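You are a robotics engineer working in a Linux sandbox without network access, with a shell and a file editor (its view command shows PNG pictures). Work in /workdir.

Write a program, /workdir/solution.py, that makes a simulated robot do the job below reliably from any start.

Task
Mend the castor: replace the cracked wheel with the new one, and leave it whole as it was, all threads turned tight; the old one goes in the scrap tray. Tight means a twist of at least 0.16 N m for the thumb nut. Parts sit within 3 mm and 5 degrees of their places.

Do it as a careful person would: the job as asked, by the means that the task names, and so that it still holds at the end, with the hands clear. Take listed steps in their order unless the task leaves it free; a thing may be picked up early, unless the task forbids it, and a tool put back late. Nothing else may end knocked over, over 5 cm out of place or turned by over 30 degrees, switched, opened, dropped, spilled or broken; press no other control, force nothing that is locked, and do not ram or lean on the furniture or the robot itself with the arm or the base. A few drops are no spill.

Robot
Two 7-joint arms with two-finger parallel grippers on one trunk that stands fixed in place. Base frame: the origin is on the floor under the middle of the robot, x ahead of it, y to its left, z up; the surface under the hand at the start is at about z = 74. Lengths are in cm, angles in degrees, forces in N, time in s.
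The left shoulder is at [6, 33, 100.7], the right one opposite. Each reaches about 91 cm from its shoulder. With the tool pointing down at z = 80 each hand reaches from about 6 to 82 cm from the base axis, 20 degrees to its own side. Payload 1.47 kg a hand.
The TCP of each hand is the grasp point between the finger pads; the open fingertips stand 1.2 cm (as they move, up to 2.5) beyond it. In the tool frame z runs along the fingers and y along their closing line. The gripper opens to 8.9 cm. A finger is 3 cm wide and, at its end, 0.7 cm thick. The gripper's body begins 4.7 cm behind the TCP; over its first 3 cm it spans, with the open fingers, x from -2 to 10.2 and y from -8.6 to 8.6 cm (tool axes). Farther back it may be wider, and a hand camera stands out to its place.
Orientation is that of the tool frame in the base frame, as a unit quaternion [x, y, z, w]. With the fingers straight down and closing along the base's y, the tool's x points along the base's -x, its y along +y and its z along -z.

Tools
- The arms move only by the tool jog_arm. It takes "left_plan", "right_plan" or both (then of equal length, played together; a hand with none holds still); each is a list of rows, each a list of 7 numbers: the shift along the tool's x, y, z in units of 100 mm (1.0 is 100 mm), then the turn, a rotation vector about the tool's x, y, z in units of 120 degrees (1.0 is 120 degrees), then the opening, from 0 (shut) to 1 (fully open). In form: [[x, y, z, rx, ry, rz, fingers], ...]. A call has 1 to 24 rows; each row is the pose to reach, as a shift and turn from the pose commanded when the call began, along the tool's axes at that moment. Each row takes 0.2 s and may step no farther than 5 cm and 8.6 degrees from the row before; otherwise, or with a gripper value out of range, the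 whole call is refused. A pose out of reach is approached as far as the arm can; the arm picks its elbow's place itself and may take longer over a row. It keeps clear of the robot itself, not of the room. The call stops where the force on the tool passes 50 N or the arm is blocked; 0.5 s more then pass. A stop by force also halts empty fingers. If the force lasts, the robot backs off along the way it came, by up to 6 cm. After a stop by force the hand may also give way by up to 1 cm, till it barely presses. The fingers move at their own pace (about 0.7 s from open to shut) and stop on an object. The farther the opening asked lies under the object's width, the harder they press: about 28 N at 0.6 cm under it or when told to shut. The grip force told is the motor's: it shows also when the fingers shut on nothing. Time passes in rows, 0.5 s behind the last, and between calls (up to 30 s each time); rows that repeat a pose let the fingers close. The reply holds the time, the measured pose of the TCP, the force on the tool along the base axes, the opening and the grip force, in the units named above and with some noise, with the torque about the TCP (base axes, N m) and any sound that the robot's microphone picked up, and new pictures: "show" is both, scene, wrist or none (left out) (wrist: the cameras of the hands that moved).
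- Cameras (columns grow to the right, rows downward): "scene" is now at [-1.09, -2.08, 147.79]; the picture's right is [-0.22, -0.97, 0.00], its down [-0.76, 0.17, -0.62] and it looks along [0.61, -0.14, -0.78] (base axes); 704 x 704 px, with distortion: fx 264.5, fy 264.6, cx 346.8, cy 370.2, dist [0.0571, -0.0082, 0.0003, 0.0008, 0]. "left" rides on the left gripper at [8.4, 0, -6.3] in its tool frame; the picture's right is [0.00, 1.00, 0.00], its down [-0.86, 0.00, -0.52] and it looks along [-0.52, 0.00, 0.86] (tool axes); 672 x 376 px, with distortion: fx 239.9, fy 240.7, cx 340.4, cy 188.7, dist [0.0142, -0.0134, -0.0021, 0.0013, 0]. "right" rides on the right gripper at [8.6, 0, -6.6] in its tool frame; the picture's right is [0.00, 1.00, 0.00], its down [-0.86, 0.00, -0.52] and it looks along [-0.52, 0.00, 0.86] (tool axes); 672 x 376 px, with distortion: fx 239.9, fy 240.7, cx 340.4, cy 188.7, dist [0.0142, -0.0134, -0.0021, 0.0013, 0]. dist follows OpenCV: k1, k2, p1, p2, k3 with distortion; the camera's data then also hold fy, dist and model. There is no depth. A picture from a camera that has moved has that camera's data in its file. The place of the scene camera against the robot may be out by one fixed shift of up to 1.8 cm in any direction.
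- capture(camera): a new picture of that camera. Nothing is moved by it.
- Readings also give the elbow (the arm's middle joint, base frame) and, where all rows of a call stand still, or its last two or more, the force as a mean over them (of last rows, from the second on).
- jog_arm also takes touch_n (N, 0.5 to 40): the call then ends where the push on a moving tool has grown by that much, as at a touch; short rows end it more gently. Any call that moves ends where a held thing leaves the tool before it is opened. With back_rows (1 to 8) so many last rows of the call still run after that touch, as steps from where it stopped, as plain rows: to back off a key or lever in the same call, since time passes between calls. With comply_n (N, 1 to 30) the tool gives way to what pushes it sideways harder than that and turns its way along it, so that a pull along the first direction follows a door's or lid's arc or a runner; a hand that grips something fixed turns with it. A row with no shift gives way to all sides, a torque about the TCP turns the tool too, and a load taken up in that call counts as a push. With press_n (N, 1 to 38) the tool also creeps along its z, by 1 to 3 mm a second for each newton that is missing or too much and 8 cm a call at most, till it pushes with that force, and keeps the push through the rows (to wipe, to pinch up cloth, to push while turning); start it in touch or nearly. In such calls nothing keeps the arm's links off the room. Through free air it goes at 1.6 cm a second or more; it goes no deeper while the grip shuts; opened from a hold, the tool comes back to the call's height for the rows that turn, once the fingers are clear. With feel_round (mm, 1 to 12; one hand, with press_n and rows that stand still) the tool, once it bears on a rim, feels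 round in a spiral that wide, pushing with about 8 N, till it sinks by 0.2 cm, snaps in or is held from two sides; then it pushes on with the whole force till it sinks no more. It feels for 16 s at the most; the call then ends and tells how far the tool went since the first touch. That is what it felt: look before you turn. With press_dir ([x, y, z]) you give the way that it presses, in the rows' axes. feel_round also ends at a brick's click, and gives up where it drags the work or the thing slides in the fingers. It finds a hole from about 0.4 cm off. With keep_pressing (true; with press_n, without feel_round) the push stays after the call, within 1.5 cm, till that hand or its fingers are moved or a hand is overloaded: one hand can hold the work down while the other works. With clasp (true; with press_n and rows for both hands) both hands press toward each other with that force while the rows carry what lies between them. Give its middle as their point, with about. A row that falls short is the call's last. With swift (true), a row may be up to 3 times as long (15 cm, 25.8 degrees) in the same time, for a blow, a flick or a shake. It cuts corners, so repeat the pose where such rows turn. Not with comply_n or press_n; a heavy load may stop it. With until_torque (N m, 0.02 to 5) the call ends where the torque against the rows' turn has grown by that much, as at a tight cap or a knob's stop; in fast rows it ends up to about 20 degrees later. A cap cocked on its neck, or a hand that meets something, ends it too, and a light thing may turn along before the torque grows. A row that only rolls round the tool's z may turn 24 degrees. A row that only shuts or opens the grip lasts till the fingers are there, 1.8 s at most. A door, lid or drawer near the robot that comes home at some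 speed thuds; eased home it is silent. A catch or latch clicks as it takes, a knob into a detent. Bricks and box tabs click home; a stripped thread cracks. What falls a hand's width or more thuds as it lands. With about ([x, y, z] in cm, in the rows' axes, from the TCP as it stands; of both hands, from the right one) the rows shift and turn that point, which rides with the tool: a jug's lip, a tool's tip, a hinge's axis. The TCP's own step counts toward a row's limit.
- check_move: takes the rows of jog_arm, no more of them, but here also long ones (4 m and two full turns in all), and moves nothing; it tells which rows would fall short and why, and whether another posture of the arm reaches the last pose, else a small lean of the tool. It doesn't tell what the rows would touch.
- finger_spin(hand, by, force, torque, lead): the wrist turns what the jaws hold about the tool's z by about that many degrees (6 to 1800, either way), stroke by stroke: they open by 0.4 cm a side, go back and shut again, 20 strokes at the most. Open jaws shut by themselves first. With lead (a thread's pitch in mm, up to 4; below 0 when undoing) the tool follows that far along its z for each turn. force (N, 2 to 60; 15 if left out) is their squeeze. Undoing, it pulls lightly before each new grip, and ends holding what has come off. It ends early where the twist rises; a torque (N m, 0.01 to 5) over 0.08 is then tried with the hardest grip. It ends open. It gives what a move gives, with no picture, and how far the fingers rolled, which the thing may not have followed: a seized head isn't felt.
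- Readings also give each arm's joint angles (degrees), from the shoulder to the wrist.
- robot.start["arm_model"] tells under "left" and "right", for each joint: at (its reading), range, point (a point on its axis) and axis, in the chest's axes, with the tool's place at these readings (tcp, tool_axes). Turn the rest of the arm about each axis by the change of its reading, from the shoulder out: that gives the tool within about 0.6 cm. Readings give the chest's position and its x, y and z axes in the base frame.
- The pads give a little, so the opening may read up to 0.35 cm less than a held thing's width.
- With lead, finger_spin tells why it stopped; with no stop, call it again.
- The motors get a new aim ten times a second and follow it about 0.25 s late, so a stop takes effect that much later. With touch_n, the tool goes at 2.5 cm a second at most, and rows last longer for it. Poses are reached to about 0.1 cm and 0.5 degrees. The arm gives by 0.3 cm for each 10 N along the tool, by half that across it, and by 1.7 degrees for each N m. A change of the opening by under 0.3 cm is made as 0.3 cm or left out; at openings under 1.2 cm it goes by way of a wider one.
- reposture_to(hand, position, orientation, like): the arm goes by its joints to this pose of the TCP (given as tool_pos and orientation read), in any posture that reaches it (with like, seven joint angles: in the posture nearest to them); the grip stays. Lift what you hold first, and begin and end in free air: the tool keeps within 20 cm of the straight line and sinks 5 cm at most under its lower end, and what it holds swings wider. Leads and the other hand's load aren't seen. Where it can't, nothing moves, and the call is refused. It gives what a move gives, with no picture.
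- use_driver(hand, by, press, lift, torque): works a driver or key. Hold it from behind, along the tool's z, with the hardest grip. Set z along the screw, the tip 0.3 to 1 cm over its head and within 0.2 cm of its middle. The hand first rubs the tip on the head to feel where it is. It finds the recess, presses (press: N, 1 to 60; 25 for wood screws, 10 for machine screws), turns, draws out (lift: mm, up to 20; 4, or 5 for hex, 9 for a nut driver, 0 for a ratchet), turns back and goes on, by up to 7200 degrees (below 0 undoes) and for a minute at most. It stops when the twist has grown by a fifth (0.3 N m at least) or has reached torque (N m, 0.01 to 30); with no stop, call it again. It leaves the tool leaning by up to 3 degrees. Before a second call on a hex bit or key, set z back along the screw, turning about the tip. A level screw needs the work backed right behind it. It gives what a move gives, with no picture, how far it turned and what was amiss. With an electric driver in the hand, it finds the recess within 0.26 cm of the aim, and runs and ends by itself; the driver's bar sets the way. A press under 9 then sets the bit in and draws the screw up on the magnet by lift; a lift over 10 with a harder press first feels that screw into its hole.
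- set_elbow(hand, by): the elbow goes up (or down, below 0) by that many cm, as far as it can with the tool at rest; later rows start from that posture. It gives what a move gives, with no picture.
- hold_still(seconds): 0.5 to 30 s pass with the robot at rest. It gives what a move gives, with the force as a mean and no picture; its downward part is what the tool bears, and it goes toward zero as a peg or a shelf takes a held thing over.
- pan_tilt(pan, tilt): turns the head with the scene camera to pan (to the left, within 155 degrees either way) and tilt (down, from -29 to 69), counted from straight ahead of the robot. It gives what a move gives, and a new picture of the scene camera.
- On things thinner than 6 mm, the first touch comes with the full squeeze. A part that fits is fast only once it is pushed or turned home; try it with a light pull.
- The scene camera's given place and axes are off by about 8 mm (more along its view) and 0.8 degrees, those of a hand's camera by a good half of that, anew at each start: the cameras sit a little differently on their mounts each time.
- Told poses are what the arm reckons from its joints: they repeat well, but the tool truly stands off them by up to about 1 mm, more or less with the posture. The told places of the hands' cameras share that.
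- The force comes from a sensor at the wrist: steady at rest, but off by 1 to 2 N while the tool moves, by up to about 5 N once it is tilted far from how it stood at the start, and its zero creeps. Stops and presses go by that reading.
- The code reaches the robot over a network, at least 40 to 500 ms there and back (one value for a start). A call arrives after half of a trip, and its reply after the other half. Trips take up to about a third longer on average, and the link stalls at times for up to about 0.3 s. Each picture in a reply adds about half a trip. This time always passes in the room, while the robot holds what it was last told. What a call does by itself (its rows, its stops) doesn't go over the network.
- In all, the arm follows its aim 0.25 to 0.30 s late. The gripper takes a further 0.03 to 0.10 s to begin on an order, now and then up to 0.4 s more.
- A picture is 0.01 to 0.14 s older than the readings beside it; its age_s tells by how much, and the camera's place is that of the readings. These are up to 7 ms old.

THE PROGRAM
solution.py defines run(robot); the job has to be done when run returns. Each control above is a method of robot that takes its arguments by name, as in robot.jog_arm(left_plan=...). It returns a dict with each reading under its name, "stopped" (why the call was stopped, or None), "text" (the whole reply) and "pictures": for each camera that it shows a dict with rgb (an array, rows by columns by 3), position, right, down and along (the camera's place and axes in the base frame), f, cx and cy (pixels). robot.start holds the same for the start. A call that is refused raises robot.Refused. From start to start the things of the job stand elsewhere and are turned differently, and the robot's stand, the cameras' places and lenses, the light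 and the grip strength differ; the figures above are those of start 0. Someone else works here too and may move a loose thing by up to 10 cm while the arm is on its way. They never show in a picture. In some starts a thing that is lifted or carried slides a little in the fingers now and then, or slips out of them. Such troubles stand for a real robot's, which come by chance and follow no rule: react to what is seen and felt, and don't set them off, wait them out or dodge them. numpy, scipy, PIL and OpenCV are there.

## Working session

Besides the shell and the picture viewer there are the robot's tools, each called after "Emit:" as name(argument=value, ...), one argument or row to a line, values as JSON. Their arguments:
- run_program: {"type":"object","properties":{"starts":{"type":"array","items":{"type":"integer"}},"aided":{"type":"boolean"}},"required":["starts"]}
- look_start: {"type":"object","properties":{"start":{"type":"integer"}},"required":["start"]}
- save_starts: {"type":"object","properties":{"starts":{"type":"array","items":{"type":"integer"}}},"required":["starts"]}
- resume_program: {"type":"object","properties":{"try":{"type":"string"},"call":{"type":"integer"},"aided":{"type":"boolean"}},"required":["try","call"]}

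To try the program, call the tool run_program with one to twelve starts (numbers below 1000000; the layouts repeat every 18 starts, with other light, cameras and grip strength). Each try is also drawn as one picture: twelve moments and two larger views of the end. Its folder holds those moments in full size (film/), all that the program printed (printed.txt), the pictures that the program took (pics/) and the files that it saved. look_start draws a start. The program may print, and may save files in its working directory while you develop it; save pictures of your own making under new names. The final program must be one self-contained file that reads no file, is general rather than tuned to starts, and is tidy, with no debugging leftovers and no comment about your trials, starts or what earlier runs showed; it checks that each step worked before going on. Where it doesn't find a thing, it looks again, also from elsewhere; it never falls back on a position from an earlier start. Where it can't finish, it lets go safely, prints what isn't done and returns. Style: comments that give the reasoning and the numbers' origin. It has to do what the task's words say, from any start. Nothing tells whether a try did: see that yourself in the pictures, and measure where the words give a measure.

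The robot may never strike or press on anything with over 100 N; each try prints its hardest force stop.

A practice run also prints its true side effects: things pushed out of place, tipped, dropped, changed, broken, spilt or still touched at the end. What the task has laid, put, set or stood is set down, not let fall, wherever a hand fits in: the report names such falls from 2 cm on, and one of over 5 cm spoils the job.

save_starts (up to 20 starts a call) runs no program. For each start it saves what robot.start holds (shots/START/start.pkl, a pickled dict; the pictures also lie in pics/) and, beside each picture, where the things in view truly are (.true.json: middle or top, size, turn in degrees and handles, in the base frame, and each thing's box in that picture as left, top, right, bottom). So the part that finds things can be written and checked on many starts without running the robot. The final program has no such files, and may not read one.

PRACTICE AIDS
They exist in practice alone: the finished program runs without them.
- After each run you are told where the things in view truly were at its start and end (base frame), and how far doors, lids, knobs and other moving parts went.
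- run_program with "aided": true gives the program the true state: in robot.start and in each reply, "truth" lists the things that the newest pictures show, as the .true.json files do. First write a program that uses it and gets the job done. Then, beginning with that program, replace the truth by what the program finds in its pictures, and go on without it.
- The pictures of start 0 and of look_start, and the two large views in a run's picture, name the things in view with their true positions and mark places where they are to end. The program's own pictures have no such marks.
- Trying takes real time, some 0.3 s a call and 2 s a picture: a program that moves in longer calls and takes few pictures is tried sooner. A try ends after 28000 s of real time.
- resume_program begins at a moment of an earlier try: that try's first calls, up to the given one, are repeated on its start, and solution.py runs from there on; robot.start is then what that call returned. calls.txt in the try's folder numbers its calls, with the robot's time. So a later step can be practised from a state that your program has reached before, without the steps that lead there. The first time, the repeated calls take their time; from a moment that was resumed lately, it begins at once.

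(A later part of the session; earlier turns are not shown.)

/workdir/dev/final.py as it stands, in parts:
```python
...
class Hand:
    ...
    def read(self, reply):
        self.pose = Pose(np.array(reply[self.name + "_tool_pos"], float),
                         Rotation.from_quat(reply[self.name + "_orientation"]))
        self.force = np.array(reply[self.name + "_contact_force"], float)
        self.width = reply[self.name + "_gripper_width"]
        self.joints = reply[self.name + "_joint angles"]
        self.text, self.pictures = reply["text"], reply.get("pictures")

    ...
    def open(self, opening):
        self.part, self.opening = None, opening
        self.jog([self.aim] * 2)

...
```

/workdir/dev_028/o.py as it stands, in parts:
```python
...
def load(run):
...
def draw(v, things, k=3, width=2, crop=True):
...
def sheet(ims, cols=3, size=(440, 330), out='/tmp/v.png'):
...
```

```bash
cd /workdir; sed -n 1,400p dev/p3_job.py
```

```text
# ------------------------------------------------------------------------ the job

WHEELS = (OLD, NEW)
BUILD_ORDER = (NEW, COLLAR, NUT, CAP)
TIGHT = 0.25       # N m; half as much again as asked, for the wrist sensor's noise.
NUT_TRAVEL = 0.9   # From where its thread begins to where it is tight: six turns.
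HOVER = 15.5       # Over the table, the TCP's height at which open fingers clear the cap by 1 cm,
TRAVEL = 18.8      # and that at which a held wheel clears the axle by as much.


class Job:
    """What is known of the work.  Each step is chosen afresh from that, so a part that
    slips or is moved is simply found again and its step redone."""

    def __init__(self, robot):
        self.robot = robot
        self.hands = [Hand(robot, "left"), Hand(robot, "right")]
        self.table = TABLE
        self.head_view, self.head_shift = None, np.zeros(3)
        self.axle = self.stand = self.worker = self.tray = None
        self.place = {}      # The last known pose of each part that no hand holds.
        self.unsure = set()  # Parts that may have left that place.
        self.fallen = set()  # Parts that got there by slipping from the fingers.
        self.fast = set()    # Parts that are screwed or pushed home again.
        self.tried = {}      # For each part, the tool's poses that haven't got it.
        self.blocked = []    # Places where a part couldn't be set down.
        self.trouble = None  # The latest snag.

    # ---- what is known

    def level(self, point, height):
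        """The point at this height over the table."""
        return at_height(point, self.table + height)

    def seat(self, part):
        return Pose(self.level(self.axle, part.seat))

    def on_axle(self, pose):
        return apart(pose.at, self.axle) < 0.6 and pose.at[2] > self.table + 4

    @property
    def stack(self):
        """The parts on the axle, from the bottom up."""
        return sorted((part for part, pose in self.place.items() if self.on_axle(pose)),
                      key=lambda part: self.place[part].at[2])

    @property
    def strays(self):
        """Small parts that have fallen where the castor's wheel is, or will be, in the way:
        within its radius and a finger's width."""
        return [part for part, pose in self.place.items()
                if part not in WHEELS and not self.on_axle(pose) and apart(pose.at, self.axle) < 10.5]

    def gap_under(self, part):
        return self.place[part].at[2] - self.seat(part).at[2]

    @property
    def in_order(self):
        """Whether the axle holds the beginning of the mended stack, each part well down
        and the right way up."""
        stack = self.stack
        return tuple(stack) == BUILD_ORDER[:len(stack)] and all(
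            self.gap_under(part) < 0.5 + NUT_TRAVEL * (part is NUT) and self.place[part].tilt < 90
            for part in stack)

    @property
    def scrapped(self):
        """Flat on the tray's floor the wheel has 1.7 cm of play to each side.  It has to be
        set down there, so if it has fallen in it is taken up again."""
        pose = self.place.get(OLD)
        return bool(pose and self.tray and OLD not in self.fallen and apart(pose.at, self.tray.at) < 3
                    and pose.tilt < 5 and pose.at[2] < self.table + TRAY_FLOOR + OLD.half + 0.6)

    def nearer(self, point):
        return min(self.hands, key=lambda hand: apart(hand.shoulder, point))

    def hand_for(self, point, wished):
        """The wished hand, unless that is nearly stretched there and the other is nearer."""
        return min(self.hands,
                   key=lambda hand: max(apart(hand.shoulder, point), FAR) - 2 * (hand is wished))

    # ---- getting about

    def rise(self, hand):
        if hand.aim.at[2] < self.table + TRAVEL - 0.3:
            hand.go(self.level(hand.aim.at, TRAVEL), rest=0)

    def parking(self, hand):
        """Out to its own side, clear of the work and of the head's view."""
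        point = self.level([54, 50 * hand.side], 32)
        return Pose(point, hand.facing(point))

    def untwist(self, hand):
        """Go by the joints to the parking place, high up because such a way sags.  With the
        elbow right over the arm's line, no joint nears its stop later."""
        goal = self.parking(hand)
        hand.move(at_height(hand.aim.at, goal.at[2]))
        hand.read(self.robot.reposture_to(hand=hand.name, position=goal.at.tolist(),
                                          orientation=goal.rot.as_quat().tolist(),
                                          like=[-20, 10, 0, 90, 0, 80, ROLL - 180]))
        hand.aim = hand.pose

    def fly(self, hand, goal):
        """Go to a pose above the work, passing over everything on the table.  A long turn
        is begun on the way and ended there, so that it goes the right way round."""
        if hand.twisted:
            self.untwist(hand)
        wound = hand.joints[6] + 180
        angle = hand.roll(goal) - wound
        corners = []
        if apart(hand.aim.at, goal.at) > 4 or abs(angle) > 100:
            # A part that has just come off the axle is above everything as it is.
            if not (hand.part and self.on_axle(hand.carried)):
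                self.rise(hand)
            over = at_height(goal.at, max(goal.at[2], min(hand.aim.at[2], self.table + TRAVEL)))
            if abs(angle) > 100:
                near = hand.within_reach(over)
                hand.go(near, hand.facing(near, wound + 70 * np.sign(angle)), rest=0)
                hand.roll_to(hand.roll(goal))
            if over[2] > goal.at[2] + 0.3:
                corners.append(Pose(over, goal.rot))
        hand.go(goal.at, goal.rot, via=corners)

    def park(self, hand):
        goal = self.parking(hand)
        if np.linalg.norm(hand.aim.at - goal.at) > 3:
            self.rise(hand)
            hand.opening = FULL_OPEN
            self.fly(hand, goal)
        if abs(hand.joints[2]) > 45:  # The elbow has drifted to the side.
            with suppress(self.robot.Refused):
                self.untwist(hand)

    def make_room(self, hand=None):
        """Park the empty hands, except this one."""
        for other in self.hands:
            if other is not hand and not other.part:
                self.park(other)

    def travel(self, hand, goal):
        """Only one hand is ever over the work."""
        self.make_room(hand)
        self.fly(hand, goal)

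    def hover(self, hand, point, roll):
        """A picture from above a point, or from as near as the reach and the leaflet allow."""
        if hand.opening < FULL_OPEN:
            self.rise(hand)
            hand.open(FULL_OPEN)
        point = hand.within_reach(self.level([min(point[0], self.axle[0] + 8), point[1]], HOVER))
        self.travel(hand, Pose(point, hand.facing(point, roll)))
        return hand.look()

    # ---- measuring the castor

    def overview(self, pan=0, tilt=50):
        """A picture of the whole table with the head, the arms out of its way."""
        self.make_room()
        picture = self.robot.pan_tilt(pan=pan, tilt=tilt)["pictures"]["scene"]
        self.head_view = View(picture, np.add(picture["position"], self.head_shift))

    def spot_castor(self, view, grid, doubt=0):
        """doubt: how much nearer or farther the camera may be than it is told to be."""
        top = self.table + OLD.seat + OLD.half
        return spot_wheel(view, grid, top + np.arange(-doubt, doubt + 1), OLD)

    def calibrate(self, hand, views, spread):
        """Find the camera's true mount, and how far off the castor's place is, from views
        at several rolls: the mount's error turns with the hand, the castor doesn't."""
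        things = [(COVERED_WHEEL, self.seat(OLD)), *((part.shape, self.seat(part)) for part in (NUT, CAP))]

        def model(x):
            for view in views:
                view.set_mount(x[:6])
            return [(shape, Pose(pose.at + x[6:])) for shape, pose in things]

        # A hand's camera is off by about 0.5 cm and 0.5 degrees, and more along its view.
        x, share = fit(views, model, [*hand.mount, 0, 0, 0], [0.6, 0.6, 1, 0.6, 0.6, 0.6, *spread],
                       (20, 10, 5, 2.5, 2))
        if share < 0.5:
            raise Snag(f"the {hand.name} camera's views of the castor don't agree")
        hand.mount = x[:6]
        return x[6:]

    def feel_cap(self):
        """The height of the cap's top, felt with the shut fingers."""
        hand = self.worker
        above = self.level(self.axle, CAP.seat + CAP.half + tip_length(0) + 1.5)
        self.travel(hand, Pose(above, hand.facing(above)))
        hand.open(0.0)
        if not hand.touch(-2.5 * UP, speed=0.6):
            raise Snag("the fingers didn't meet the cap")
        return hand.pose.at[2] - tip_length(0)

    def measure_castor(self):
        """Place the axle to a fraction of a millimetre, and the table with it."""
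        for pan, tilt in ((0, 50), (20, 45), (-20, 45), (0, 35)):
            self.overview(pan, tilt)
            self.axle = rough = self.spot_castor(self.head_view, Grid((20, -70), (95, 70), 0.4))
            if rough is not None:
                break
        else:
            raise Snag("the castor isn't to be seen")
        # The nearer hand does the fine work; a tie goes to the left one.
        self.worker, helper = sorted(self.hands,
                                     key=lambda hand: apart(hand.shoulder, rough) - hand.side / 2)
        for roll in (ROLL, ROLL - 50, ROLL + 50):
            views = [self.hover(self.worker, rough - [3, 0, 0], roll)]
            closer = self.spot_castor(views[0], Grid(rough - 15, rough + 15, 0.25), doubt=2)
            if closer is not None:
                break
        else:
            raise Snag("the castor isn't where the head saw it")
        self.axle = closer
        views += [self.hover(self.worker, self.axle, roll) for roll in (170, 110, 50)]
        self.axle = self.axle + self.calibrate(self.worker, views, (1, 1, 0.3))
        # Pictures from one height can't tell the castor's height from the lens's; a touch can.
        self.table = self.feel_cap() - CAP.seat - CAP.half
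        self.axle = self.axle + self.calibrate(self.worker, views, (1, 1, 1e-4))
        more = [self.hover(helper, self.axle, roll) for roll in (40, 80, 120)]
        self.calibrate(helper, more, (0.02, 0.02, 1e-4))
        self.stand = spot_stand(views + more, self.level(self.axle, 0))
        self.head_shift = at_height(self.axle - rough, 0)
        self.place = {part: self.seat(part) for part in (OLD, COLLAR, NUT, CAP)}

    # ---- finding loose things

    def plausible(self, point):
        """Over the table's free part, short of the leaflet with its drawings of the parts."""
        return (12 < point[0] < self.axle[0] + 16 and abs(point[1] - self.axle[1]) < 70
                and -1 < point[2] - self.table < 16)

    def spot(self, view, part, near, within):
        """Rough places of a part in one view, the nearest first."""
        if part in WHEELS:
            grid = Grid(near - within, near + within, 0.25 + within / 400)
            tops = np.linspace(2 * part.half, part.seat + part.half, 4)  # From lying to fitted.
            at = spot_wheel(view, grid, self.table + tops, part)
            places = [] if at is None else [at]
        else:
            places = []
            for ray, distance in spot_blobs(view, part):
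                # Its size has to suit some height between the table and the axle's end.
                low, high = (self.table + np.array([part.half, 13]) - view.at[2]) / min(ray[2], -0.1)
                if 0.6 * high < distance < 1.7 * low:
                    places.append(view.at + ray * (low if distance > 0.8 * low else max(distance, high)))
        return sorted((at for at in places if self.plausible(at) and apart(at, near) < within),
                      key=lambda at: apart(at, near))

    def likelihood(self, view, part, pose):
        """A bonus on a fit's share, as a small part's outline is much the same in several
        poses.  It can't be inside the table, and most likely stands on it or on the axle."""
        if part in WHEELS:
            return 0.0
        gap = pose.place(part.shape.corners)[:, 2].min() - self.table
        stands = abs(gap) < 0.2 or (self.on_axle(pose) and pose.tilt < 8)
        wrong_way_up = (part is CAP and abs(pose.axis[2]) > 0.9
                        and shows_bore(view, pose.at) != (pose.tilt > 90))
        return 0.1 * stands + 0.03 * (pose.tilt < 8) - (gap < -0.3) - wrong_way_up

    def measure(self, views, part, near):
        """A part's pose from two views, or None."""
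        if part in WHEELS:
            # Kept level, the fit isn't drawn to the inner edge of the shiny rim.
            starts = [(Pose(at), lean) for at in self.spot(views[-1], part, near, 14)
                      for lean in (10, 1e-3)]
        else:
            starts = [(Pose(at, rot), 10) for at in cross_blobs(views, part) if self.plausible(at)
                      for rot in part.lies]
        fits = [fit_pose(views, part.shape, start, (1, 1, 1), lean) for start, lean in starts]
        pose, share = max(fits, key=lambda pair: pair[1] + self.likelihood(views[-1], part, pair[0]),
                          default=(None, 0))
        if share < 0.45:
            return None
        # Only the cap shows which way up it is.  The others lie as they did, or else upright.
        if part is not CAP and pose.axis @ (self.place.get(part, Pose(near)).axis + 0.3 * UP) < 0:
            pose = Pose(pose.at, pose.rot * DOWN)
        if 8 < pose.tilt < 172:
            return pose
        # The axle and the table tell a flat part's pose better than the pictures do.
        flat = Rotation.identity() if pose.tilt < 90 else DOWN
        if self.on_axle(pose):
            return Pose(at_height(self.axle, pose.at[2]), flat)
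        if abs(pose.at[2] - self.table - part.half) < 0.25:
            pose = Pose(self.level(pose.at, part.half), flat)
            return fit_pose(views, part.shape, pose, (1, 1, 1e-4), 1e-3)[0]
        return pose

    def locate(self, hand, part, guess):
        """Look for a part within 22 cm of a guess, which is about what the camera takes in,
        from up to three sides.  A roll of 55 degrees moves the lens by 8 cm for a second view."""
        for roll in (ROLL - 55, ROLL + 35, ROLL + 125):
            view = self.hover(hand, guess, roll)
            for at in self.spot(view, part, guess, 22)[:1]:
                first = view if apart(at, guess) < 4 else self.hover(hand, at, roll)
                pose = self.measure([first, self.hover(hand, at, roll + 55)], part, at)
                if pose:
                    return pose
        return None

    def guesses(self, part):
        """Where it last was; where the head sees it; then the table, bit by bit."""
        if part in self.place:
            yield self.place[part].at
        self.overview()
        yield from self.spot(self.head_view, part, self.axle, 70)[:3]
        for step in ((0, 0), (-22, 0), (0, 24), (0, -24), (-24, 32), (-24, -32)):
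            yield self.axle + [*step, 0]

    def find(self, part, wished):
        """Measure where a part is, with the wished hand if that reaches it.  Gives the
        hand that was used, whose errors then cancel in the grip."""
        for guess in self.guesses(part):
            hand = self.hand_for(guess, wished)
            pose = self.locate(hand, part, guess)
            if pose:
                self.place[part] = pose
                self.unsure.discard(part)
                return hand
        if part in WHEELS or not self.stack:
            raise Lost(f"the {part.name} is nowhere to be seen")
        self.place[part] = Pose(self.level(self.axle, part.half))
        self.unsure.discard(part)
        raise Snag(f"the {part.name} must have fallen through the wheel's spokes")

    def spot_tray(self):
        """The tray's rough pose, as the head sees it."""
        grid = Grid((15, -75), (self.axle[0] + 30, 75), 0.4)
        for pan in (-25, 25, 0):
            guess, cover = spot_tray(self.head_view, grid, self.table)
            if cover > 0.3:  # With the wheel in it, half of it is still red.
                return fit_tray([self.head_view], guess, (6, 3, 2))[0]
            self.overview(pan)
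        raise Snag("the tray isn't to be seen")

    def find_tray(self):
        """Measure the tray with an empty hand: a held wheel fills the camera's view."""
        at = self.spot_tray().at
        hand = self.nearer(at)
        views = [self.hover(hand, at, roll) for roll in (ROLL - 55, ROLL)]
        guess, _ = spot_tray(views[-1], Grid(at - 30, at + 30, 0.4), self.table)
        tray, share = fit_tray(views, guess, (24, 12, 6, 3))
        if share < 0.2 or apart(tray.at, at) > 3:
            raise Snag("the tray isn't where the head saw it")
        self.tray = tray

    def free_spot(self, holder, wish, taker):
        """The bare place nearest to a wish that both these hands reach, with room for the
        held part and the fingers.  A hand that leans far needs 9 cm more for its wrist."""
        part = holder.part
        needed = part.radius + 4.5 + 10 * abs(np.sin(np.radians(np.clip(holder.hold[2], *LEANS))))
        grid = Grid(self.axle - [45, 45, 0], self.axle + [5, 45, 0], 0.5)
        free = bare(self.head_view.plan(grid, self.table))
        free &= grid.away(self.axle) > (10 if part in WHEELS else 13)  # Room for the hand's body.
        for other, pose in self.place.items():
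            free &= grid.away(pose.at) > other.radius
        for point in self.blocked:
            free &= grid.away(point) > 1
        room = grid.cell * cv2.distanceTransform(np.pad(free, 1).astype(np.uint8), cv2.DIST_L2, 5)
        cost = grid.away(wish) + 10 * np.maximum(0, needed - room[1:-1, 1:-1])
        for hand in (holder, taker):  # Well inside the reach, so that it can be looked at too.
            cost += 10 * np.maximum(0, np.abs(grid.away(hand.shoulder) - 48) - 14)
        return grid.best(-cost, self.table)[0]

    # ---- handling parts

    def obstacles(self, part):
        """Points on all that the hand has to keep clear of when it takes this part.
        A grip on the axle is always clear of the castor itself."""
        stacked = part in self.stack
        points = [np.zeros((0, 3)) if stacked else self.stand.place(STAND)]
        if self.tray:
            corners = self.tray.place(rounded_square(TRAY_HALF - 0.3, TRAY_RIM))
            sides = np.roll(corners, 1, 0) - corners
            points += [corners + share * sides for share in np.arange(0, 1, 0.1)]
        for other, pose in self.place.items():
            if other is not part and not (stacked and other in self.stack):
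                radii = (other.radius, 5.6, 1.8) if other in WHEELS else (other.radius,)  # Tyre, rim, hub.
                points += [pose.place(circle(radius, z)) for radius in radii for z in (0, other.half)]
        return np.vstack(points)

    @staticmethod
    def clash(tool, part, obstacles):
        """How deep the deepest obstacle lies inside the hand.  The sizes are the gripper's
        told ones, with 0.2 cm to spare at the fingers and 0.7 cm at the body."""
        x, y, z = tool.rot.inv().apply(obstacles - tool.at).T
        fingers = np.min([1.7 - abs(x), part.width / 2 + 2.2 - z.clip(max=0) * 0.8 - abs(y),
                          tip_length(part.width) + 0.1 - z], axis=0)
        body = np.min([6.8 - abs(x - 4.1), 9.3 - abs(y), -4 - z], axis=0)
        wrist = np.minimum(5 - np.hypot(x, y), -7 - z)
        return np.max([fingers, body, wrist], initial=0)

    def grip_pose(self, hand, part, roll, lean, aside):
        """The tool's pose with the lower corner of the fingertips just clear of what the
        part stands on.  The part is well inside the pads, which are 2.6 cm wide, and
        toward the corner that is the lower one now or when it is set down."""
        pose = self.place[part]
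        rot = hand.facing(pose.at, roll, lean)
```

```bash
cd /workdir; sed -n 400,800p dev/p3_job.py
```

```text
        rot = hand.facing(pose.at, roll, lean)
        on_face = abs(pose.axis[2]) > 0.7
        normal, tips = (pose.axis * np.sign(pose.axis[2]), part.tips) if on_face else (UP, CAP.tips)
        tips = max(tips, self.table + 0.15 - pose.at[2])  # It may be sunk in a gap at the table's edge.
        nx, _, nz = rot.inv().apply(normal)
        swing = np.clip(hold_of(Pose(pose.at, rot), pose)[2], *LEANS)
        x = 0 if part in self.stack else np.clip(swing / 120 - 1.5 * nx + aside, -0.7, 0.7)
        z = tip_length(part.width) + (0.5 - 1.3 * abs(nx) - x * nx) / min(nz, -0.3)
        return Pose(pose.at + normal * (tips + 0.5) - rot.apply([x, 0, z]), rot)

    def way_out(self, part, tool):
        """From a grip back into free air: along the tool, but straight up from the axle."""
        way = UP if self.on_axle(self.place[part]) else -tool.axis
        return way * min((self.table + HOVER + 1.5 - tool.at[2]) / way[2], 14)

    def plan_grip(self, hand, part, goal=None):
        """The plainest grip that the arm reaches, that keeps clear of the neighbours, that
        hasn't failed yet, and with which the part can be brought upright to the goal."""
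        pose, obstacles = self.place[part], self.obstacles(part)
        rolls = range(30, 331, 15)
        if 8 < pose.tilt < 165:
            # The pads close square to its axis.  The cap, as long as wide, also goes by its ends.
            square = hand.side * (heading(pose.axis) - hand.bearing(pose.at))
            rolls = (square + np.arange(0, 360, 90 if part is CAP and pose.tilt > 80 else 180)) % 360
        leans = [0] if part in self.stack else range(LEANS[0], LEANS[1] + 1, 5)

        def judge(roll, lean, aside):
            tool = self.grip_pose(hand, part, roll, lean, aside)
            hold, before = hold_of(tool, pose), tool.at + self.way_out(part, tool)
            fails = (not 25 < roll < 335) + sum(not hand.reaches(Pose(at, tool.rot))
                                                for at in (tool.at, before, self.level(before, TRAVEL)))
            again = sum(apart(tool.at, old.at) < 2 and (tool.rot.inv() * old.rot).magnitude() < 0.4
                        for old in self.tried.get(part, []))
            short = goal is not None and not self.can_carry(hand, hold, goal)
            shallow = max(0, hold[1] - tip_length(part.width))
            # Set down within 30 degrees of upright, a part settles on its foot.
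            unrighted = max(0, leftover(hold) - 30)
            # The weights rank the wishes: reach, then clearance, then the goal, then plainness.
            return (1000 * fails + 200 * (self.clash(tool, part, obstacles) + shallow) + 100 * short
                    + 60 * again + 2 * unrighted + min(abs(hold[2]), 45) + 0.7 * abs(lean)
                    + 10 * abs(aside) + abs(roll - ROLL) / 20), tool

        cost, tool = min((judge(*grip) for grip in product(rolls, leans, (0, -0.6, 0.6))),
                         key=lambda pair: pair[0])
        if cost > 1000:
            raise Snag(f"the {part.name} is out of reach")
        return tool

    def reach_for(self, hand, part, tool):
        """Bring the half-open fingers round a part, feeling their way.  Gives the way back."""
        way = self.way_out(part, tool)
        self.rise(hand)
        hand.opening = part.width + 1.8
        self.travel(hand, Pose(tool.at + way, tool.rot))
        if not hand.touch(tool.at + 2.5 * unit(way) - hand.aim.at, 4, speed=2.5):
            hand.touch(tool.at - hand.aim.at, speed=1.5)
        if np.linalg.norm(hand.pose.at - tool.at) > 0.45:
            raise Snag(f"the fingers met something on their way to the {part.name}")
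        return way

    def pick(self, hand, part, goal=None):
        """Take a part from where it is known to be, and lift it clear."""
        pose = self.place[part]
        self.unsure.add(part)
        self.fast.discard(part)
        tool = self.plan_grip(hand, part, goal)
        self.tried.setdefault(part, []).append(tool)
        way_out = self.reach_for(hand, part, tool)
        if part is NUT and self.on_axle(pose):
            pose = self.unscrew(hand)
        hand.grip(part, pose)
        del self.place[part], self.tried[part]
        self.unsure.discard(part)
        self.fallen.discard(part)
        if self.on_axle(pose):
            self.draw_off(hand)
        else:
            hand.check_hold(fresh=True)
            hand.go(hand.aim.at + unit(way_out), speed=5, rest=0)
            hand.go(hand.aim.at + way_out - unit(way_out), speed=10, rest=0)

    @staticmethod
    def carry_pose(hand, hold, point):
        """The tool's pose that has a part so held upright, or as nearly as can be, with its
        middle at point.  Leaning back toward the shoulder lengthens the reach."""
        lean = np.clip(hold[2], *LEANS)
        stretch = lean < -8 and apart(hand.shoulder, point) > FAR
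        rot = hand.facing(point, 180 if stretch else ROLL, lean)
        return Pose(point - rot.apply([hold[0], 0, hold[1]]), rot)

    def can_carry(self, hand, hold, point):
        """Whether a part so held can be brought to a point.  For the axle it has to sit
        about square and in the middle, or a finger's corner would land first."""
        tool = self.carry_pose(hand, hold, point)
        square = abs(hold[2]) < 12 and abs(hold[0]) < 1
        return ((square or apart(point, self.axle) > 1)
                and hand.reaches(Pose(self.level(tool.at, TRAVEL), tool.rot)))

    def carry(self, hand, point):
        """Bring the held part to a point in free air, and see how it sits by now."""
        self.travel(hand, self.carry_pose(hand, hand.hold, point))
        return hand.check_hold()

    def let_go(self, hand):
        """Open just enough to leave the part, and rise, slowly till the tips are past it."""
        part = hand.part
        self.place[part] = hand.carried
        hand.open(part.width + 1.8)
        hand.go(hand.aim.at + 2 * UP, speed=5, rest=0)
        self.rise(hand)

    def put_down(self, hand, spot):
        """Lower the held part onto the surface at spot, and let go once it bears.  The last
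        4.5 cm are felt for: no loose thing here is taller, should one be moved there."""
        part = hand.part
        seen = self.carry(hand, spot + (4.5 + hand.overhang) * UP)
        tool = self.carry_pose(hand, hand.hold, spot + hand.overhang * UP)
        hand.go(at_height(tool.at, hand.aim.at[2]), tool.rot, rest=0)
        # A leaning finger's corner may touch first, and an unseen part may have slid.
        slack = 0.6 + np.sin(np.radians(180 - tool.tilt)) + (not seen)
        if not hand.touch((tool.at[2] + slack + 0.4 - hand.aim.at[2]) * UP, 4, speed=2.5):
            hand.touch(-(slack + 1.4) * UP)
        if hand.pose.at[2] > tool.at[2] + slack:
            self.blocked.append(spot)
            raise Snag(f"something is in the way of the {part.name}")
        if hand.carried.tilt > 5 or not seen:
            self.unsure.add(part)
        self.let_go(hand)

    def put_away(self, hand):
        """Wheels go where both hands reach them; small parts beside that place."""
        if hand.part in WHEELS:
            wish, taker = [self.axle[0] - 22, 0], next(other for other in self.hands if other is not hand)
        else:
            wish, taker = self.axle + [-17, 12 * self.worker.side, 0], self.worker
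        self.put_down(hand, self.free_spot(hand, wish, taker))

    def set_aside(self, part):
        hand = self.worker if part in self.stack else self.find(part, self.worker)
        self.pick(hand, part)
        self.put_away(hand)

    def fetch(self, part, hand, goal):
        """Get a part into this hand, held so that it can go to the goal.  Tells whether
        it is; otherwise it has been laid where, and as, that hand can take it."""
        taker = self.worker
        if part not in self.stack:
            taker = self.find(part, hand)
            if (part in self.stack + self.strays or (part is OLD and self.scrapped)
                    or taker is not self.hand_for(self.place[part].at, hand)):
                return False
        self.pick(taker, part, goal if taker is hand else None)
        if taker is hand and self.can_carry(hand, hand.hold, goal):
            return True
        self.put_away(taker)
        return False

    # ---- stripping the axle

    def unscrew(self, hand):
        """Turn the nut off; gives its pose.  Its six turns take three calls or so."""
        hold = hold_of(hand.pose, self.place[NUT])
        for _ in range(7):
            hand.spin(-900)
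            if "come off" in hand.text:
                return held_pose(hand.pose, hold)
        raise Snag("the nut doesn't come off")

    def draw_off(self, hand):
        """Slide the held part up and off the axle, easing any jam."""
        part = hand.part
        # High enough to pass the axle's end even if it has slid down to the fingertips.
        clear = self.table + AXLE_TOP + 0.2 + 2 * part.half - part.tips
        for _ in range(5):
            rest = clear - hand.carried.at[2]
            # The cap lets go at about 10 N.
            if not hand.touch(rest * UP, 20 if part is CAP else 10, speed=1 if part is CAP else 2.5):
                return
            # Give way to the sideways push, by about as much as it bends the arm.
            hand.move(hand.aim.at - 0.1 * UP + at_height(hand.force, 0) * 0.02)
        raise Snag(f"the {part.name} jams on the axle")

    def scrap(self):
        """The cracked wheel goes into the tray, by way of the table if that takes both hands."""
        hand = self.nearer(self.spot_tray().at)
        if hand is self.worker or OLD not in self.stack:
            self.find_tray()
            goal = self.level(self.tray.at, TRAY_FLOOR)
        else:
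            goal = None
        if not self.scrapped and self.fetch(OLD, hand, goal):
            self.put_down(hand, goal)
            self.unsure.add(OLD)
            self.find(OLD, hand)

    # ---- building up

    def thread_on(self, hand):
        """Slide the held part down the axle till it bears on what is below."""
        part = hand.part
        top = self.level(self.axle, AXLE_TOP + part.half)  # Resting on the axle's end.
        seen = self.carry(hand, self.level(top, TRAVEL - hand.hold[1]))
        for _ in range(4):
            if not (seen and self.can_carry(hand, hand.hold, top)):
                raise Snag(f"the {part.name} sits badly in the fingers")
            tool = self.carry_pose(hand, hand.hold, top + 0.6 * UP)
            hand.go(tool.at, tool.rot, speed=10, rest=2)
            hand.check_hold()
            tool = self.carry_pose(hand, hand.hold, top + 0.4 * UP)
            hand.go(tool.at, tool.rot)
            if hand.touch(-0.95 * UP, speed=0.6):
                # Feeling round finds the hole from 3 mm; farther off it would tip the part.
                if hand.check_hold() and apart(hand.carried.at, self.axle) < 0.25:
                    hand.press(8, feel_round=2.5)
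            if hand.check_hold() and hand.carried.at[2] < top[2] - 0.35:
                break
            hand.go(at_height(hand.aim.at, tool.at[2] + 0.6), speed=5)
            seen = hand.check_hold()
        else:
            raise Snag(f"the {part.name} doesn't find the axle")
        end = self.seat(part).at[2] + NUT_TRAVEL * (part is NUT)
        for _ in range(4):
            left = hand.carried.at[2] - end
            if left > 0.8:
                hand.touch((0.6 - left) * UP, 5, speed=2)
            hand.press(8)
            if hand.carried.at[2] < end + 0.3:
                return
        raise Snag(f"the {part.name} sticks on the axle")

    def screw_down(self, hand):
        """Turn the nut till it bites on the collar.  Both its faces look alike, but upside
        down it drops past the thread and then turns freely."""
        pose = self.place[NUT]
        dropped = self.gap_under(NUT) < 0.2
        self.reach_for(hand, NUT, self.plan_grip(hand, NUT))
        self.unsure.add(NUT)
        for _ in range(1 if dropped else 4):
            hand.spin(900, torque=TIGHT)
            if "torque asked for" in hand.text and hand.width > NUT.width:
                self.find(NUT, hand)
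                if NUT in self.stack and self.gap_under(NUT) < 0.3:
                    return
                raise Snag("the nut is stuck above the collar")
        if dropped:
            self.place[NUT] = Pose(pose.at, DOWN)
        raise Snag("the nut doesn't get tight")

    def snap_on(self, hand):
        """Push the cap home with the shut fingers, then try it with a light pull.  Push fits
        take 6 to 30 N, so the second push is over that."""
        self.unsure.add(CAP)
        for newtons in (22, 34):
            self.feel_cap()
            hand.press(newtons)
            self.reach_for(hand, CAP, self.plan_grip(hand, CAP))
            hand.grip(CAP, self.place[CAP])
            holds = hand.touch(0.6 * UP, speed=0.4)
            if not holds:
                hand.touch(-1.0 * UP, speed=0.6)
            self.let_go(hand)
            if holds:
                self.unsure.discard(CAP)
                return
        raise Snag("the cap doesn't snap home")

    def fasten(self):
        """Make fast whatever sits loose on the axle."""
        for part in self.stack:
            if part in (NUT, CAP) and part not in self.fast:
                (self.screw_down if part is NUT else self.snap_on)(self.worker)
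                self.fast.add(part)

    def put_on(self, part):
        """Bring a part onto the axle, and look where it has ended up."""
        hand = self.worker
        if self.fetch(part, hand, self.axle):
            self.thread_on(hand)
            self.unsure.add(part)
            self.let_go(hand)
            self.find(part, hand)

    # ---- the course of the job

    def still_scrapped(self):
        """A last look with the head, in case someone has shifted the tray or the wheel."""
        tray = self.spot_tray()
        if any(apart(at, tray.at) < 4 for at in self.spot(self.head_view, OLD, tray.at, 14)):
            return True
        self.find_tray()
        self.find(OLD, self.nearer(tray.at))
        return self.scrapped

    def step(self):
        """Do the next thing that is due.  Tells whether all is done."""
        if not self.place:
            self.measure_castor()
        self.overview()
        holders = [hand for hand in self.hands if hand.part]
        if holders:
            self.put_away(holders[0])
            return False
        for part in list(self.unsure):
            self.find(part, self.worker)
        stack, strays = self.stack, self.strays
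        # A stray on top of the wheel is taken from there; else the wheel has to come off.
        loose = [part for part in strays if not stack or (
            self.place[part].at[2] > self.table + NEW.seat and len(self.tried.get(part, [])) < 3)]
        if loose:
            self.set_aside(loose[0])
        elif (strays or not self.in_order) and stack[-1] is not OLD:
            self.set_aside(stack[-1])
        elif not self.scrapped:
            self.scrap()
        elif len(self.stack) < len(BUILD_ORDER):
            self.fasten()
            self.put_on(BUILD_ORDER[len(self.stack)])
            if self.in_order:
                self.fasten()
        else:
            self.fasten()
            return self.still_scrapped()
        return False

    def back_off(self):
        """After a snag: leave go of a part that is on the axle, and lift the hands clear."""
        for hand in self.hands:
            part = hand.part
            if part:
                pose = hand.carried
                threaded = self.on_axle(pose) and pose.at[2] - part.half < self.table + AXLE_TOP - 0.4
                if hand.has_lost:
                    self.fallen.add(part)
                if hand.has_lost or threaded:
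                    self.place[part], hand.part = pose, None
                    self.unsure.add(part)
            if not hand.part:
                hand.open(min(hand.width + 1.8, FULL_OPEN))
            if hand.aim.at[2] < self.table + TRAVEL - 0.3:
                hand.touch(self.level(hand.aim.at, TRAVEL) - hand.aim.at, 15, speed=2.5)

    def undone(self):
        stack = self.stack if self.in_order else []
        return (["the cracked wheel isn't laid in the tray"] * (not self.scrapped)
                + [f"the {part.name} isn't fitted" for part in BUILD_ORDER
                   if part not in stack or (part in (NUT, CAP) and part not in self.fast)])

    def attempt(self, action, *details):
        """Do something and give its result; after a snag, get the hands clear instead."""
        snags = (Snag, self.robot.Refused)
        try:
            return action(*details)
        except snags as snag:
            self.trouble = snag
            print(f"Setback: {snag}.")
            with suppress(*snags):
                self.back_off()
            return None

    def run(self):
        try:
            # The job takes about ten steps; the others are for redoing what goes wrong.
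            done = any(self.attempt(self.step) for _ in range(36))
        except Lost as lost:
            done, self.trouble = False, lost
        why = self.trouble
        for hand in self.hands * 3:
            if hand.part:
                self.attempt(self.put_away, hand)
        self.attempt(self.make_room)
        if done:
            print("Done: the castor is mended and the cracked wheel is in the tray.")
        else:
            print(f"Not done ({why or 'too many steps'}):", "; ".join(self.undone()))


def run(robot):
    Job(robot).run()
```

```bash
cd /workdir; cat dev/harness.py; cat dev/x_drop.py; cat dev/o.py; cat dev/l.sh; cat dev/sub.py; ls dev
```

```text
# ======== practice logger (not part of the final program) ========
import pickle as _pk, time as _time, traceback as _tb
_LOG = []; _BEST = [0]
_NAMES = {'cap': 'axle cap', 'thumb nut': 'thumb nut', 'collar': 'brass collar', 'cracked wheel': 'cracked wheel', 'new wheel': 'new wheel'}
class _Spy:
    def __init__(s, robot):
        s._r = robot; s.start = robot.start; s.Refused = robot.Refused; s.n = 0; s.truth = {}; s.t = 0; s.reads = {}; s.note(robot.start)
    def note(s, r):
        s.t = r.get('time', s.t); s.low = min([getattr(s, '__dict__').get('low', (999, 0))] + [(r[h + '_elbow'][2], s.n) for h in ('left', 'right') if h + '_elbow' in r])
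        for t in r.get('truth') or []:
            if 'centre' in t: s.truth[t['name']] = t
    def __getattr__(s, name):
        f = getattr(s._r, name)
        def call(**kw):
            r = f(**kw); s.n += 1; s.note(r)
            h = 'left' if 'left_plan' in kw else 'right' if 'right_plan' in kw else kw.get('hand', kw.get('camera'))
            extra = [l for l in r['text'].split('\n') if not l.startswith(('time', 'left_', 'right_', 'chest', 'head', 'left joints', 'right joints'))]
            opts = {k: (round(v, 2) if isinstance(v, float) else v) for k, v in kw.items() if not k.endswith('_plan') and k not in ('hand', 'camera', 'press_dir', 'position', 'orientation', 'like')}
            if h in ('left', 'right') and name != 'capture':
                _LOG.append(f"  {s.n} {s.t} {name} {h[0]} {opts or ''} p{r[h+'_tool_pos']} F{r[h+'_contact_force']} w{r[h+'_gripper_width']} g{r[h+'_grasp_force']} J{[round(j) for j in r[h+'_joint angles']]} {[e[:170] for e in extra] or ''}")
            else: _LOG.append(f"  {s.n} {s.t} {name} {h} {extra or ''}")
            if name in ('capture', 'pan_tilt') or kw.get('show'):
                _LOG.append('      T ' + '; '.join(f"{t['name'][:9]} {t['centre']} {t.get('tilt')}" for t in r.get('truth') or [] if 'centre' in t and t['name'] in _NAMES.values()))
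                s.reads[s.n] = ({k: v for k, v in r.items() if k not in ('pictures', 'text')}, h)
            return r
        return call
def _fmt(v):
    if isinstance(v, Pose): return f"Pose({np.round(v.at, 2).tolist()},tilt {v.tilt:.1f} yaw {heading(v.rot.apply([1, 0, 0])):.0f})"
    if isinstance(v, np.ndarray): return str(np.round(v, 2).tolist()) if v.size < 10 else 'arr'
    if isinstance(v, (Part, Hand)): return v.name
    if isinstance(v, (float, np.floating)): return f"{v:.2f}"
    if isinstance(v, (tuple, list)): return '(' + ', '.join(_fmt(x) for x in v[:4]) + ')'
    if isinstance(v, (bool, np.bool_, int, str, type(None))): return str(v)
    return '_'
def _wrap(owner, name, spy):
    f = getattr(owner, name) if isinstance(owner, type) else owner[name]
    def g(*a, **k):
        args = ', '.join(_fmt(x) for x in a if _fmt(x) != '_')
        if name == 'measure': _BEST[0] = 0
        if isinstance(owner, type) and name not in ('check_hold', 'measure', 'spot'): _LOG.append(f"> {name}({args})")
        try: r = f(*a, **k)
        except (Snag, Lost, spy.Refused) as e:
            if not getattr(e, 'told', 0): e.told = 1; _LOG.append(f"!! {spy.n} t={spy.t} SNAG in {name}: {e}")
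            raise
        if r is not None and name not in ('check_hold', 'measure'): _LOG.append(f"< {name} = {_fmt(r)}")
        if name == 'check_hold' and a[0].part:
            h = a[0]; c = h.carried; t = spy.truth.get(_NAMES[h.part.name])
            _LOG.append(f"HOLD {spy.n} {h.part.name} ok={r} {'fresh' if k else ''} hold {np.round(h.hold, 2).tolist()} est {_fmt(c)}" + (f" err {np.round(c.at - t['centre'], 2).tolist()} true tilt {t['tilt']}" if t else ''))
        if name == 'measure':
            t = spy.truth.get(_NAMES[a[2].name])
            _LOG.append(f"SEEN {spy.n} {a[2].name} {_fmt(r)} share {_BEST[0]:.2f}" + (f" err {np.round(r.at - t['centre'], 2).tolist()}" if t and r else '') + (f" true {t['centre']} tilt {t['tilt']}" if t else ''))
        if name == 'calibrate': _LOG.append(f"CAL {a[1].name} {np.round(a[1].mount, 2).tolist()} table {a[0].table:.2f} axle {np.round(a[0].axle + r, 2).tolist()}")
        return r
    if isinstance(owner, type): setattr(owner, name, g)
    else: owner[name] = g
_run = run; _print = print
def print(*a):
    if not str(a[0]).startswith('Setback'): _print(*a)
def run(robot):
    spy = _Spy(robot); t0 = _time.process_time()
    for n, f in list(vars(Job).items()):
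        if type(f).__name__ == 'function' and n not in _QUIET and not n.startswith('_'): _wrap(Job, n, spy)
    _wrap(Hand, 'check_hold', spy)
    for n in ('spot_tray', 'fit_tray', 'spot_stand'): _wrap(globals(), n, spy)
    def _fit(*a, _f=fit, **k):
        r = _f(*a, **k); _BEST[0] = max(_BEST[0], r[1]) if len(a[2]) == 5 else r[1]
        if len(a[2]) != 5: _LOG.append(f"< fit {_fmt(r)}")
        return r
    globals()['fit'] = _fit
    try: _run(spy)
    except Exception: _LOG.append(_tb.format_exc()); print(_tb.format_exc()[-900:])
    open('log.txt', 'w').write('\n'.join(_LOG) + '\n'); _pk.dump(getattr(spy, 'reads', {}), open('reads.pkl', 'wb'))
    print('snags:', len([l for l in _LOG if l.startswith('!!')]), [l[3:100] for l in _LOG if l.startswith('!!')][:4], 'cpu', round(_time.process_time() - t0), 'elbow', spy.low, 'tilts', [t['tilt'] for t in spy.truth.values() if t['name'] in _NAMES.values()])
_QUIET = {'attempt', 'seat', 'clash', 'likelihood', 'way_out', 'travel', 'fly', 'park', 'parking', 'carry_pose', 'grip_pose', 'nearer', 'overview', 'run', 'level', 'rise', 'obstacles', 'on_axle', 'gap_under', 'hand_for', 'make_room', 'plausible', 'guesses', 'can_carry', 'hover', 'carry'}

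# fault injection: let parts go above the castor
_DROPS = []; _JOB = []
_init = Job.__init__
def _new_init(self, robot):
    _init(self, robot); _JOB.append(self)
    rng = np.random.default_rng(int(robot.start['pictures']['scene']['rgb'][100:110, 100:110].sum()))
    kinds = [(CAP, 1), (NUT, 1), (COLLAR, 1), (CAP, -1), (NUT, -1), (COLLAR, -1), (OLD, 1), (NEW, -1)]
    for i in rng.permutation(len(kinds))[:3]:
        _DROPS.append((*kinds[i], rng.uniform(0, 11)))
    print('drops', [(p.name, d, round(r, 1)) for p, d, r in _DROPS])
Job.__init__ = _new_init
_jog = Hand.jog
def _drop_jog(self, poses, **how):
    job = _JOB[0] if _JOB else None
    if self.part and job and not how and self.aim.at[2] > job.table + 15.5:
        for d in _DROPS:
            part, way, rad = d
            if part is not self.part: continue
            r = [apart(p.at, job.axle) for p in [self.aim, *poses]]
            ks = [k for k in range(len(poses)) if (r[k] - rad) * way <= 0 < (r[k + 1] - rad) * way]
            if not ks: continue
            _DROPS.remove(d); k = ks[0]
            first, back = self.aim, self.aim.rot.inv()
            seq = [first, *poses]; cut = between(seq[k], seq[k + 1], (rad - r[k]) / (r[k + 1] - r[k]))
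            ps = list(poses[:k]) + [cut] + [between(cut, seq[k + 1], 0.5)] * 4
            rows = [[*back.apply(p.at - first.at) / 10, *(back * p.rot).as_rotvec(degrees=True) / 120, 0.0 if i <= k else (part.width + 0.8) / FULL_OPEN] for i, p in enumerate(ps)]
            self.read(self.robot.jog_arm(**{self.name + '_plan': np.array(rows).tolist()})); self.aim = self.pose
            _LOG.append(f'DROP {part.name} {way} {rad:.1f}')
            return _jog(self, [self.aim] * 3)
    return _jog(self, poses, **how)
Hand.jog = _drop_jog
"""offline helpers: load the pictures of a run by call number"""
import sys, json, glob, pickle, re, os, cv2, numpy as np
exec(open('/workdir/dev/p1_vision.py').read(), globals())
def load(run):
    reads = pickle.load(open(f'{run}/reads.pkl', 'rb'))
    files = [f for f in sorted(glob.glob(f'{run}/pics/*.png'), key=lambda f: int(os.path.basename(f).split('_')[0])) if not os.path.basename(f).startswith('000')]
    assert len(files) == len(reads), (len(files), len(reads))
    mounts = {}
    for l in open(f'{run}/log.txt'):
        m = re.match(r'CAL (\w+) (\[.*?\])', l)
        if m: mounts[m[1]] = np.array(eval(m[2]))
    out = {}
    for (n, (r, h)), f in zip(sorted(reads.items()), files):
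        j = json.load(open(f[:-4] + '.json')); pic = dict(j); pic['rgb'] = cv2.imread(f)[..., ::-1]
        if h in ('left', 'right'):
            v = View(pic, r[h + '_tool_pos'], mounts.get(h, np.array([0, -4., -9.7, 0, 0, 0])))
            v.tool = Pose(np.array(r[h + '_tool_pos']), Rotation.from_quat(r[h + '_orientation']))
        else: v = View(pic)
        v.r, v.file, v.hand = r, f, h
        v.truth = {t['name']: t for t in r.get('truth') or [] if 'centre' in t}
        out[n] = v
    return out
def draw(v, things, k=3, width=2, crop=True):
    im = cv2.resize(np.clip(v.rgb, 0, 255).astype(np.uint8)[..., ::-1], None, fx=k, fy=k, interpolation=cv2.INTER_CUBIC); allp = []
    for shape, pose in things:
        pts, seen, nor, hit = shape.marks(v, pose, width); px = v.project(pose.place(pts)); allp.append(px)
        for p, s, h in zip(px, seen, hit):
            cv2.circle(im, tuple(int(x) for x in (p + .5) * k), 1, (0, 255, 0), -1)
            if h: cv2.circle(im, tuple(int(x) for x in (s + .5) * k), 1, (255, 0, 255), -1)
    if crop and allp:
        p = np.vstack(allp); lo = np.maximum((p.min(0) - 25) * k, 0).astype(int); hi = ((p.max(0) + 25) * k).astype(int)
        im = im[lo[1]:hi[1], lo[0]:hi[0]]
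    return np.ascontiguousarray(im[::-1, ::-1]) if v.hand in ('left', 'right') else im
def sheet(ims, cols=3, size=(440, 330), out='/tmp/v.png'):
    cells = []
    for im in ims:
        tag = None
        if isinstance(im, tuple): im, tag = im
        s = min(size[0] / im.shape[1], size[1] / im.shape[0]); c = np.zeros((size[1], size[0], 3), np.uint8)
        r = cv2.resize(im, None, fx=s, fy=s, interpolation=cv2.INTER_AREA); c[:r.shape[0], :r.shape[1]] = r[:size[1], :size[0]]
        if tag is not None: cv2.putText(c, str(tag), (4, size[1] - 6), 0, 0.5, (0, 255, 255), 1)
        cells.append(c)
    while len(cells) % cols: cells.append(cells[0] * 0)
    cv2.imwrite(out, np.vstack([np.hstack(cells[i:i + cols]) for i in range(0, len(cells), cols)]))
# l.sh RUN FROM TO : the log between two call numbers
awk -v a=$2 -v b=$3 '/^  [0-9]+ /{n=$1} n>=a && n<=b' /workdir/runs/$1/log.txt | sed 's/(\(right\|left\) hand): the force on the tool changed.*//; s/jog_arm //' | grep -v '^< fit' | cut -c1-${4:-210}
H='/workdir/dev/p2_hand.py'; J='/workdir/dev/p3_job.py'; V='/workdir/dev/p1_vision.py'
def sub(path, old, new):
    s = open(path).read(); assert s.count(old) == 1, (path, old[:60], s.count(old)); open(path, 'w').write(s.replace(old, new))
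def block(path, first, last, new):
    """replace from the text `first` up to (not including) the text `last` (None: the end)"""
    s = open(path).read(); assert s.count(first) == 1, (first, s.count(first)); a = s.index(first); b = len(s) if last is None else s.index(last, a + 1)
    open(path, 'w').write(s[:a] + new + s[b:])
base.py
build.sh
dim.py
e1.py
e2.py
e3.py
e4.py
e5.py
e6.py
e7.py
e8.py
final.py
harness.py
l.sh
o.py
p1_vision.py
p2_hand.py
p3_job.py
solution_025.py
sub.py
t1.py
t2.py
t3.py
t4.py
t5.py
t6.py
t7.py
t8.py
t9.py
v.py
vis0.py
x_drop.py
x_fall.py
x_resume75.py
x_snap.py
x_tumble.py
```

```bash
cd /workdir; for s in 87 90; do echo == $s; grep -n -E '^(DROP|!!|SEEN|> (find|pick|put_|scrap|set_aside|fetch|back_off))' runs/029_start$s/log.txt | tail -32 | cut -c1-200; ls runs/029_start$s; done
```

```text
== 87
60:> set_aside(cap)
61:> pick(left, cap)
72:> put_away(left)
75:> put_down(left, [52.56, 12.47, 74.03])
77:DROP cap 1 6.6
79:!! 35 t=79.8 SNAG in put_down: the cap has left the fingers
80:> back_off()
88:> find(cap, left)
97:SEEN 44 cap Pose([65.1, 8.22, 75.31],tilt 5.0 yaw 0) share 0.52 err [0.1, 0.02, 0.41] true [65.0, 8.2, 74.9] tilt 180
100:> set_aside(thumb nut)
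101:> pick(left, thumb nut)
118:> put_away(left)
121:> put_down(left, [52.06, 11.97, 74.03])
142:> set_aside(collar)
143:> pick(left, collar)
154:> put_away(left)
157:> put_down(left, [44.56, 13.47, 74.03])
175:> scrap()
181:> fetch(cracked wheel, right, None)
182:> pick(left, cracked wheel, None)
193:> put_away(left)
196:> put_down(left, [48.06, -1.53, 74.03])
198:DROP cracked wheel 1 5.8
200:!! 88 t=376.2 SNAG in put_down: the cracked wheel has left the fingers
201:> back_off()
208:> find(cracked wheel, left)
222:SEEN 99 cracked wheel None share 0.16 true [68.4, 8.4, 82.0] tilt 45
248:SEEN 113 cracked wheel None share 0.19 true [68.4, 8.4, 82.0] tilt 45
365:!! 181 t=571.2 SNAG in find: the cracked wheel is nowhere to be seen
calls.txt
film
film.png
log.txt
pics
printed.txt
reads.pkl
solution.py
== 90
63:> set_aside(cap)
64:> pick(right, cap)
75:> put_away(right)
78:> put_down(right, [49.02, -17.04, 73.95])
80:DROP cap 1 2.5
82:!! 37 t=82.2 SNAG in put_down: the cap has left the fingers
83:> back_off()
91:> find(cap, right)
104:SEEN 49 cap Pose([55.51, -5.4, 74.85],tilt 180.0 yaw -180) share 0.95 err [0.01, -0.0, -0.05] true [55.5, -5.4, 74.9] tilt 180
107:> set_aside(thumb nut)
108:> pick(right, thumb nut)
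125:> put_away(right)
128:> put_down(right, [49.02, -17.04, 73.95])
146:> set_aside(collar)
147:> pick(right, collar)
158:> put_away(right)
161:> put_down(right, [43.52, -22.04, 73.95])
163:DROP collar 1 8.5
165:!! 75 t=340.1 SNAG in put_down: the collar has left the fingers
166:> back_off()
174:> find(collar, right)
187:SEEN 87 collar Pose([54.55, -19.93, 75.12],tilt 89.9 yaw 149) share 0.95 err [0.05, -0.03, -0.18] true [54.5, -19.9, 75.3] tilt 90
190:> scrap()
196:> find_tray()
212:> fetch(cracked wheel, right, [65.75, -37.09, 74.35])
213:> pick(right, cracked wheel, [65.75, -37.09, 74.35])
226:> put_down(right, [65.75, -37.09, 74.35])
228:DROP cracked wheel 1 1.8
230:!! 100 t=390.6 SNAG in put_down: the cracked wheel has left the fingers
231:> back_off()
238:> find(cracked wheel, right)
359:!! 172 t=539.3 SNAG in find: the cracked wheel is nowhere to be seen
calls.txt
film
film.png
log.txt
pics
printed.txt
reads.pkl
solution.py
```

```bash
cd /workdir; cat > /tmp/a.py <<'E'
exec(open('/workdir/dev/o.py').read())
ims=[]
for run,lo in (('runs/029_start87',88),('runs/029_start90',100)):
    V=load(run); ks=[k for k in V if k>lo][:6]
    for k in ks:
        v=V[k]; im=draw(v,[],k=1)
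        if v.hand not in('left','right'): im=im[200:500,200:550]
        ims.append((im,f'{run[-2:]} {k} {v.hand}'))
sheet(ims,cols=3,size=(520,300))
E
python3 /tmp/a.py
```

```text
(no output)
```

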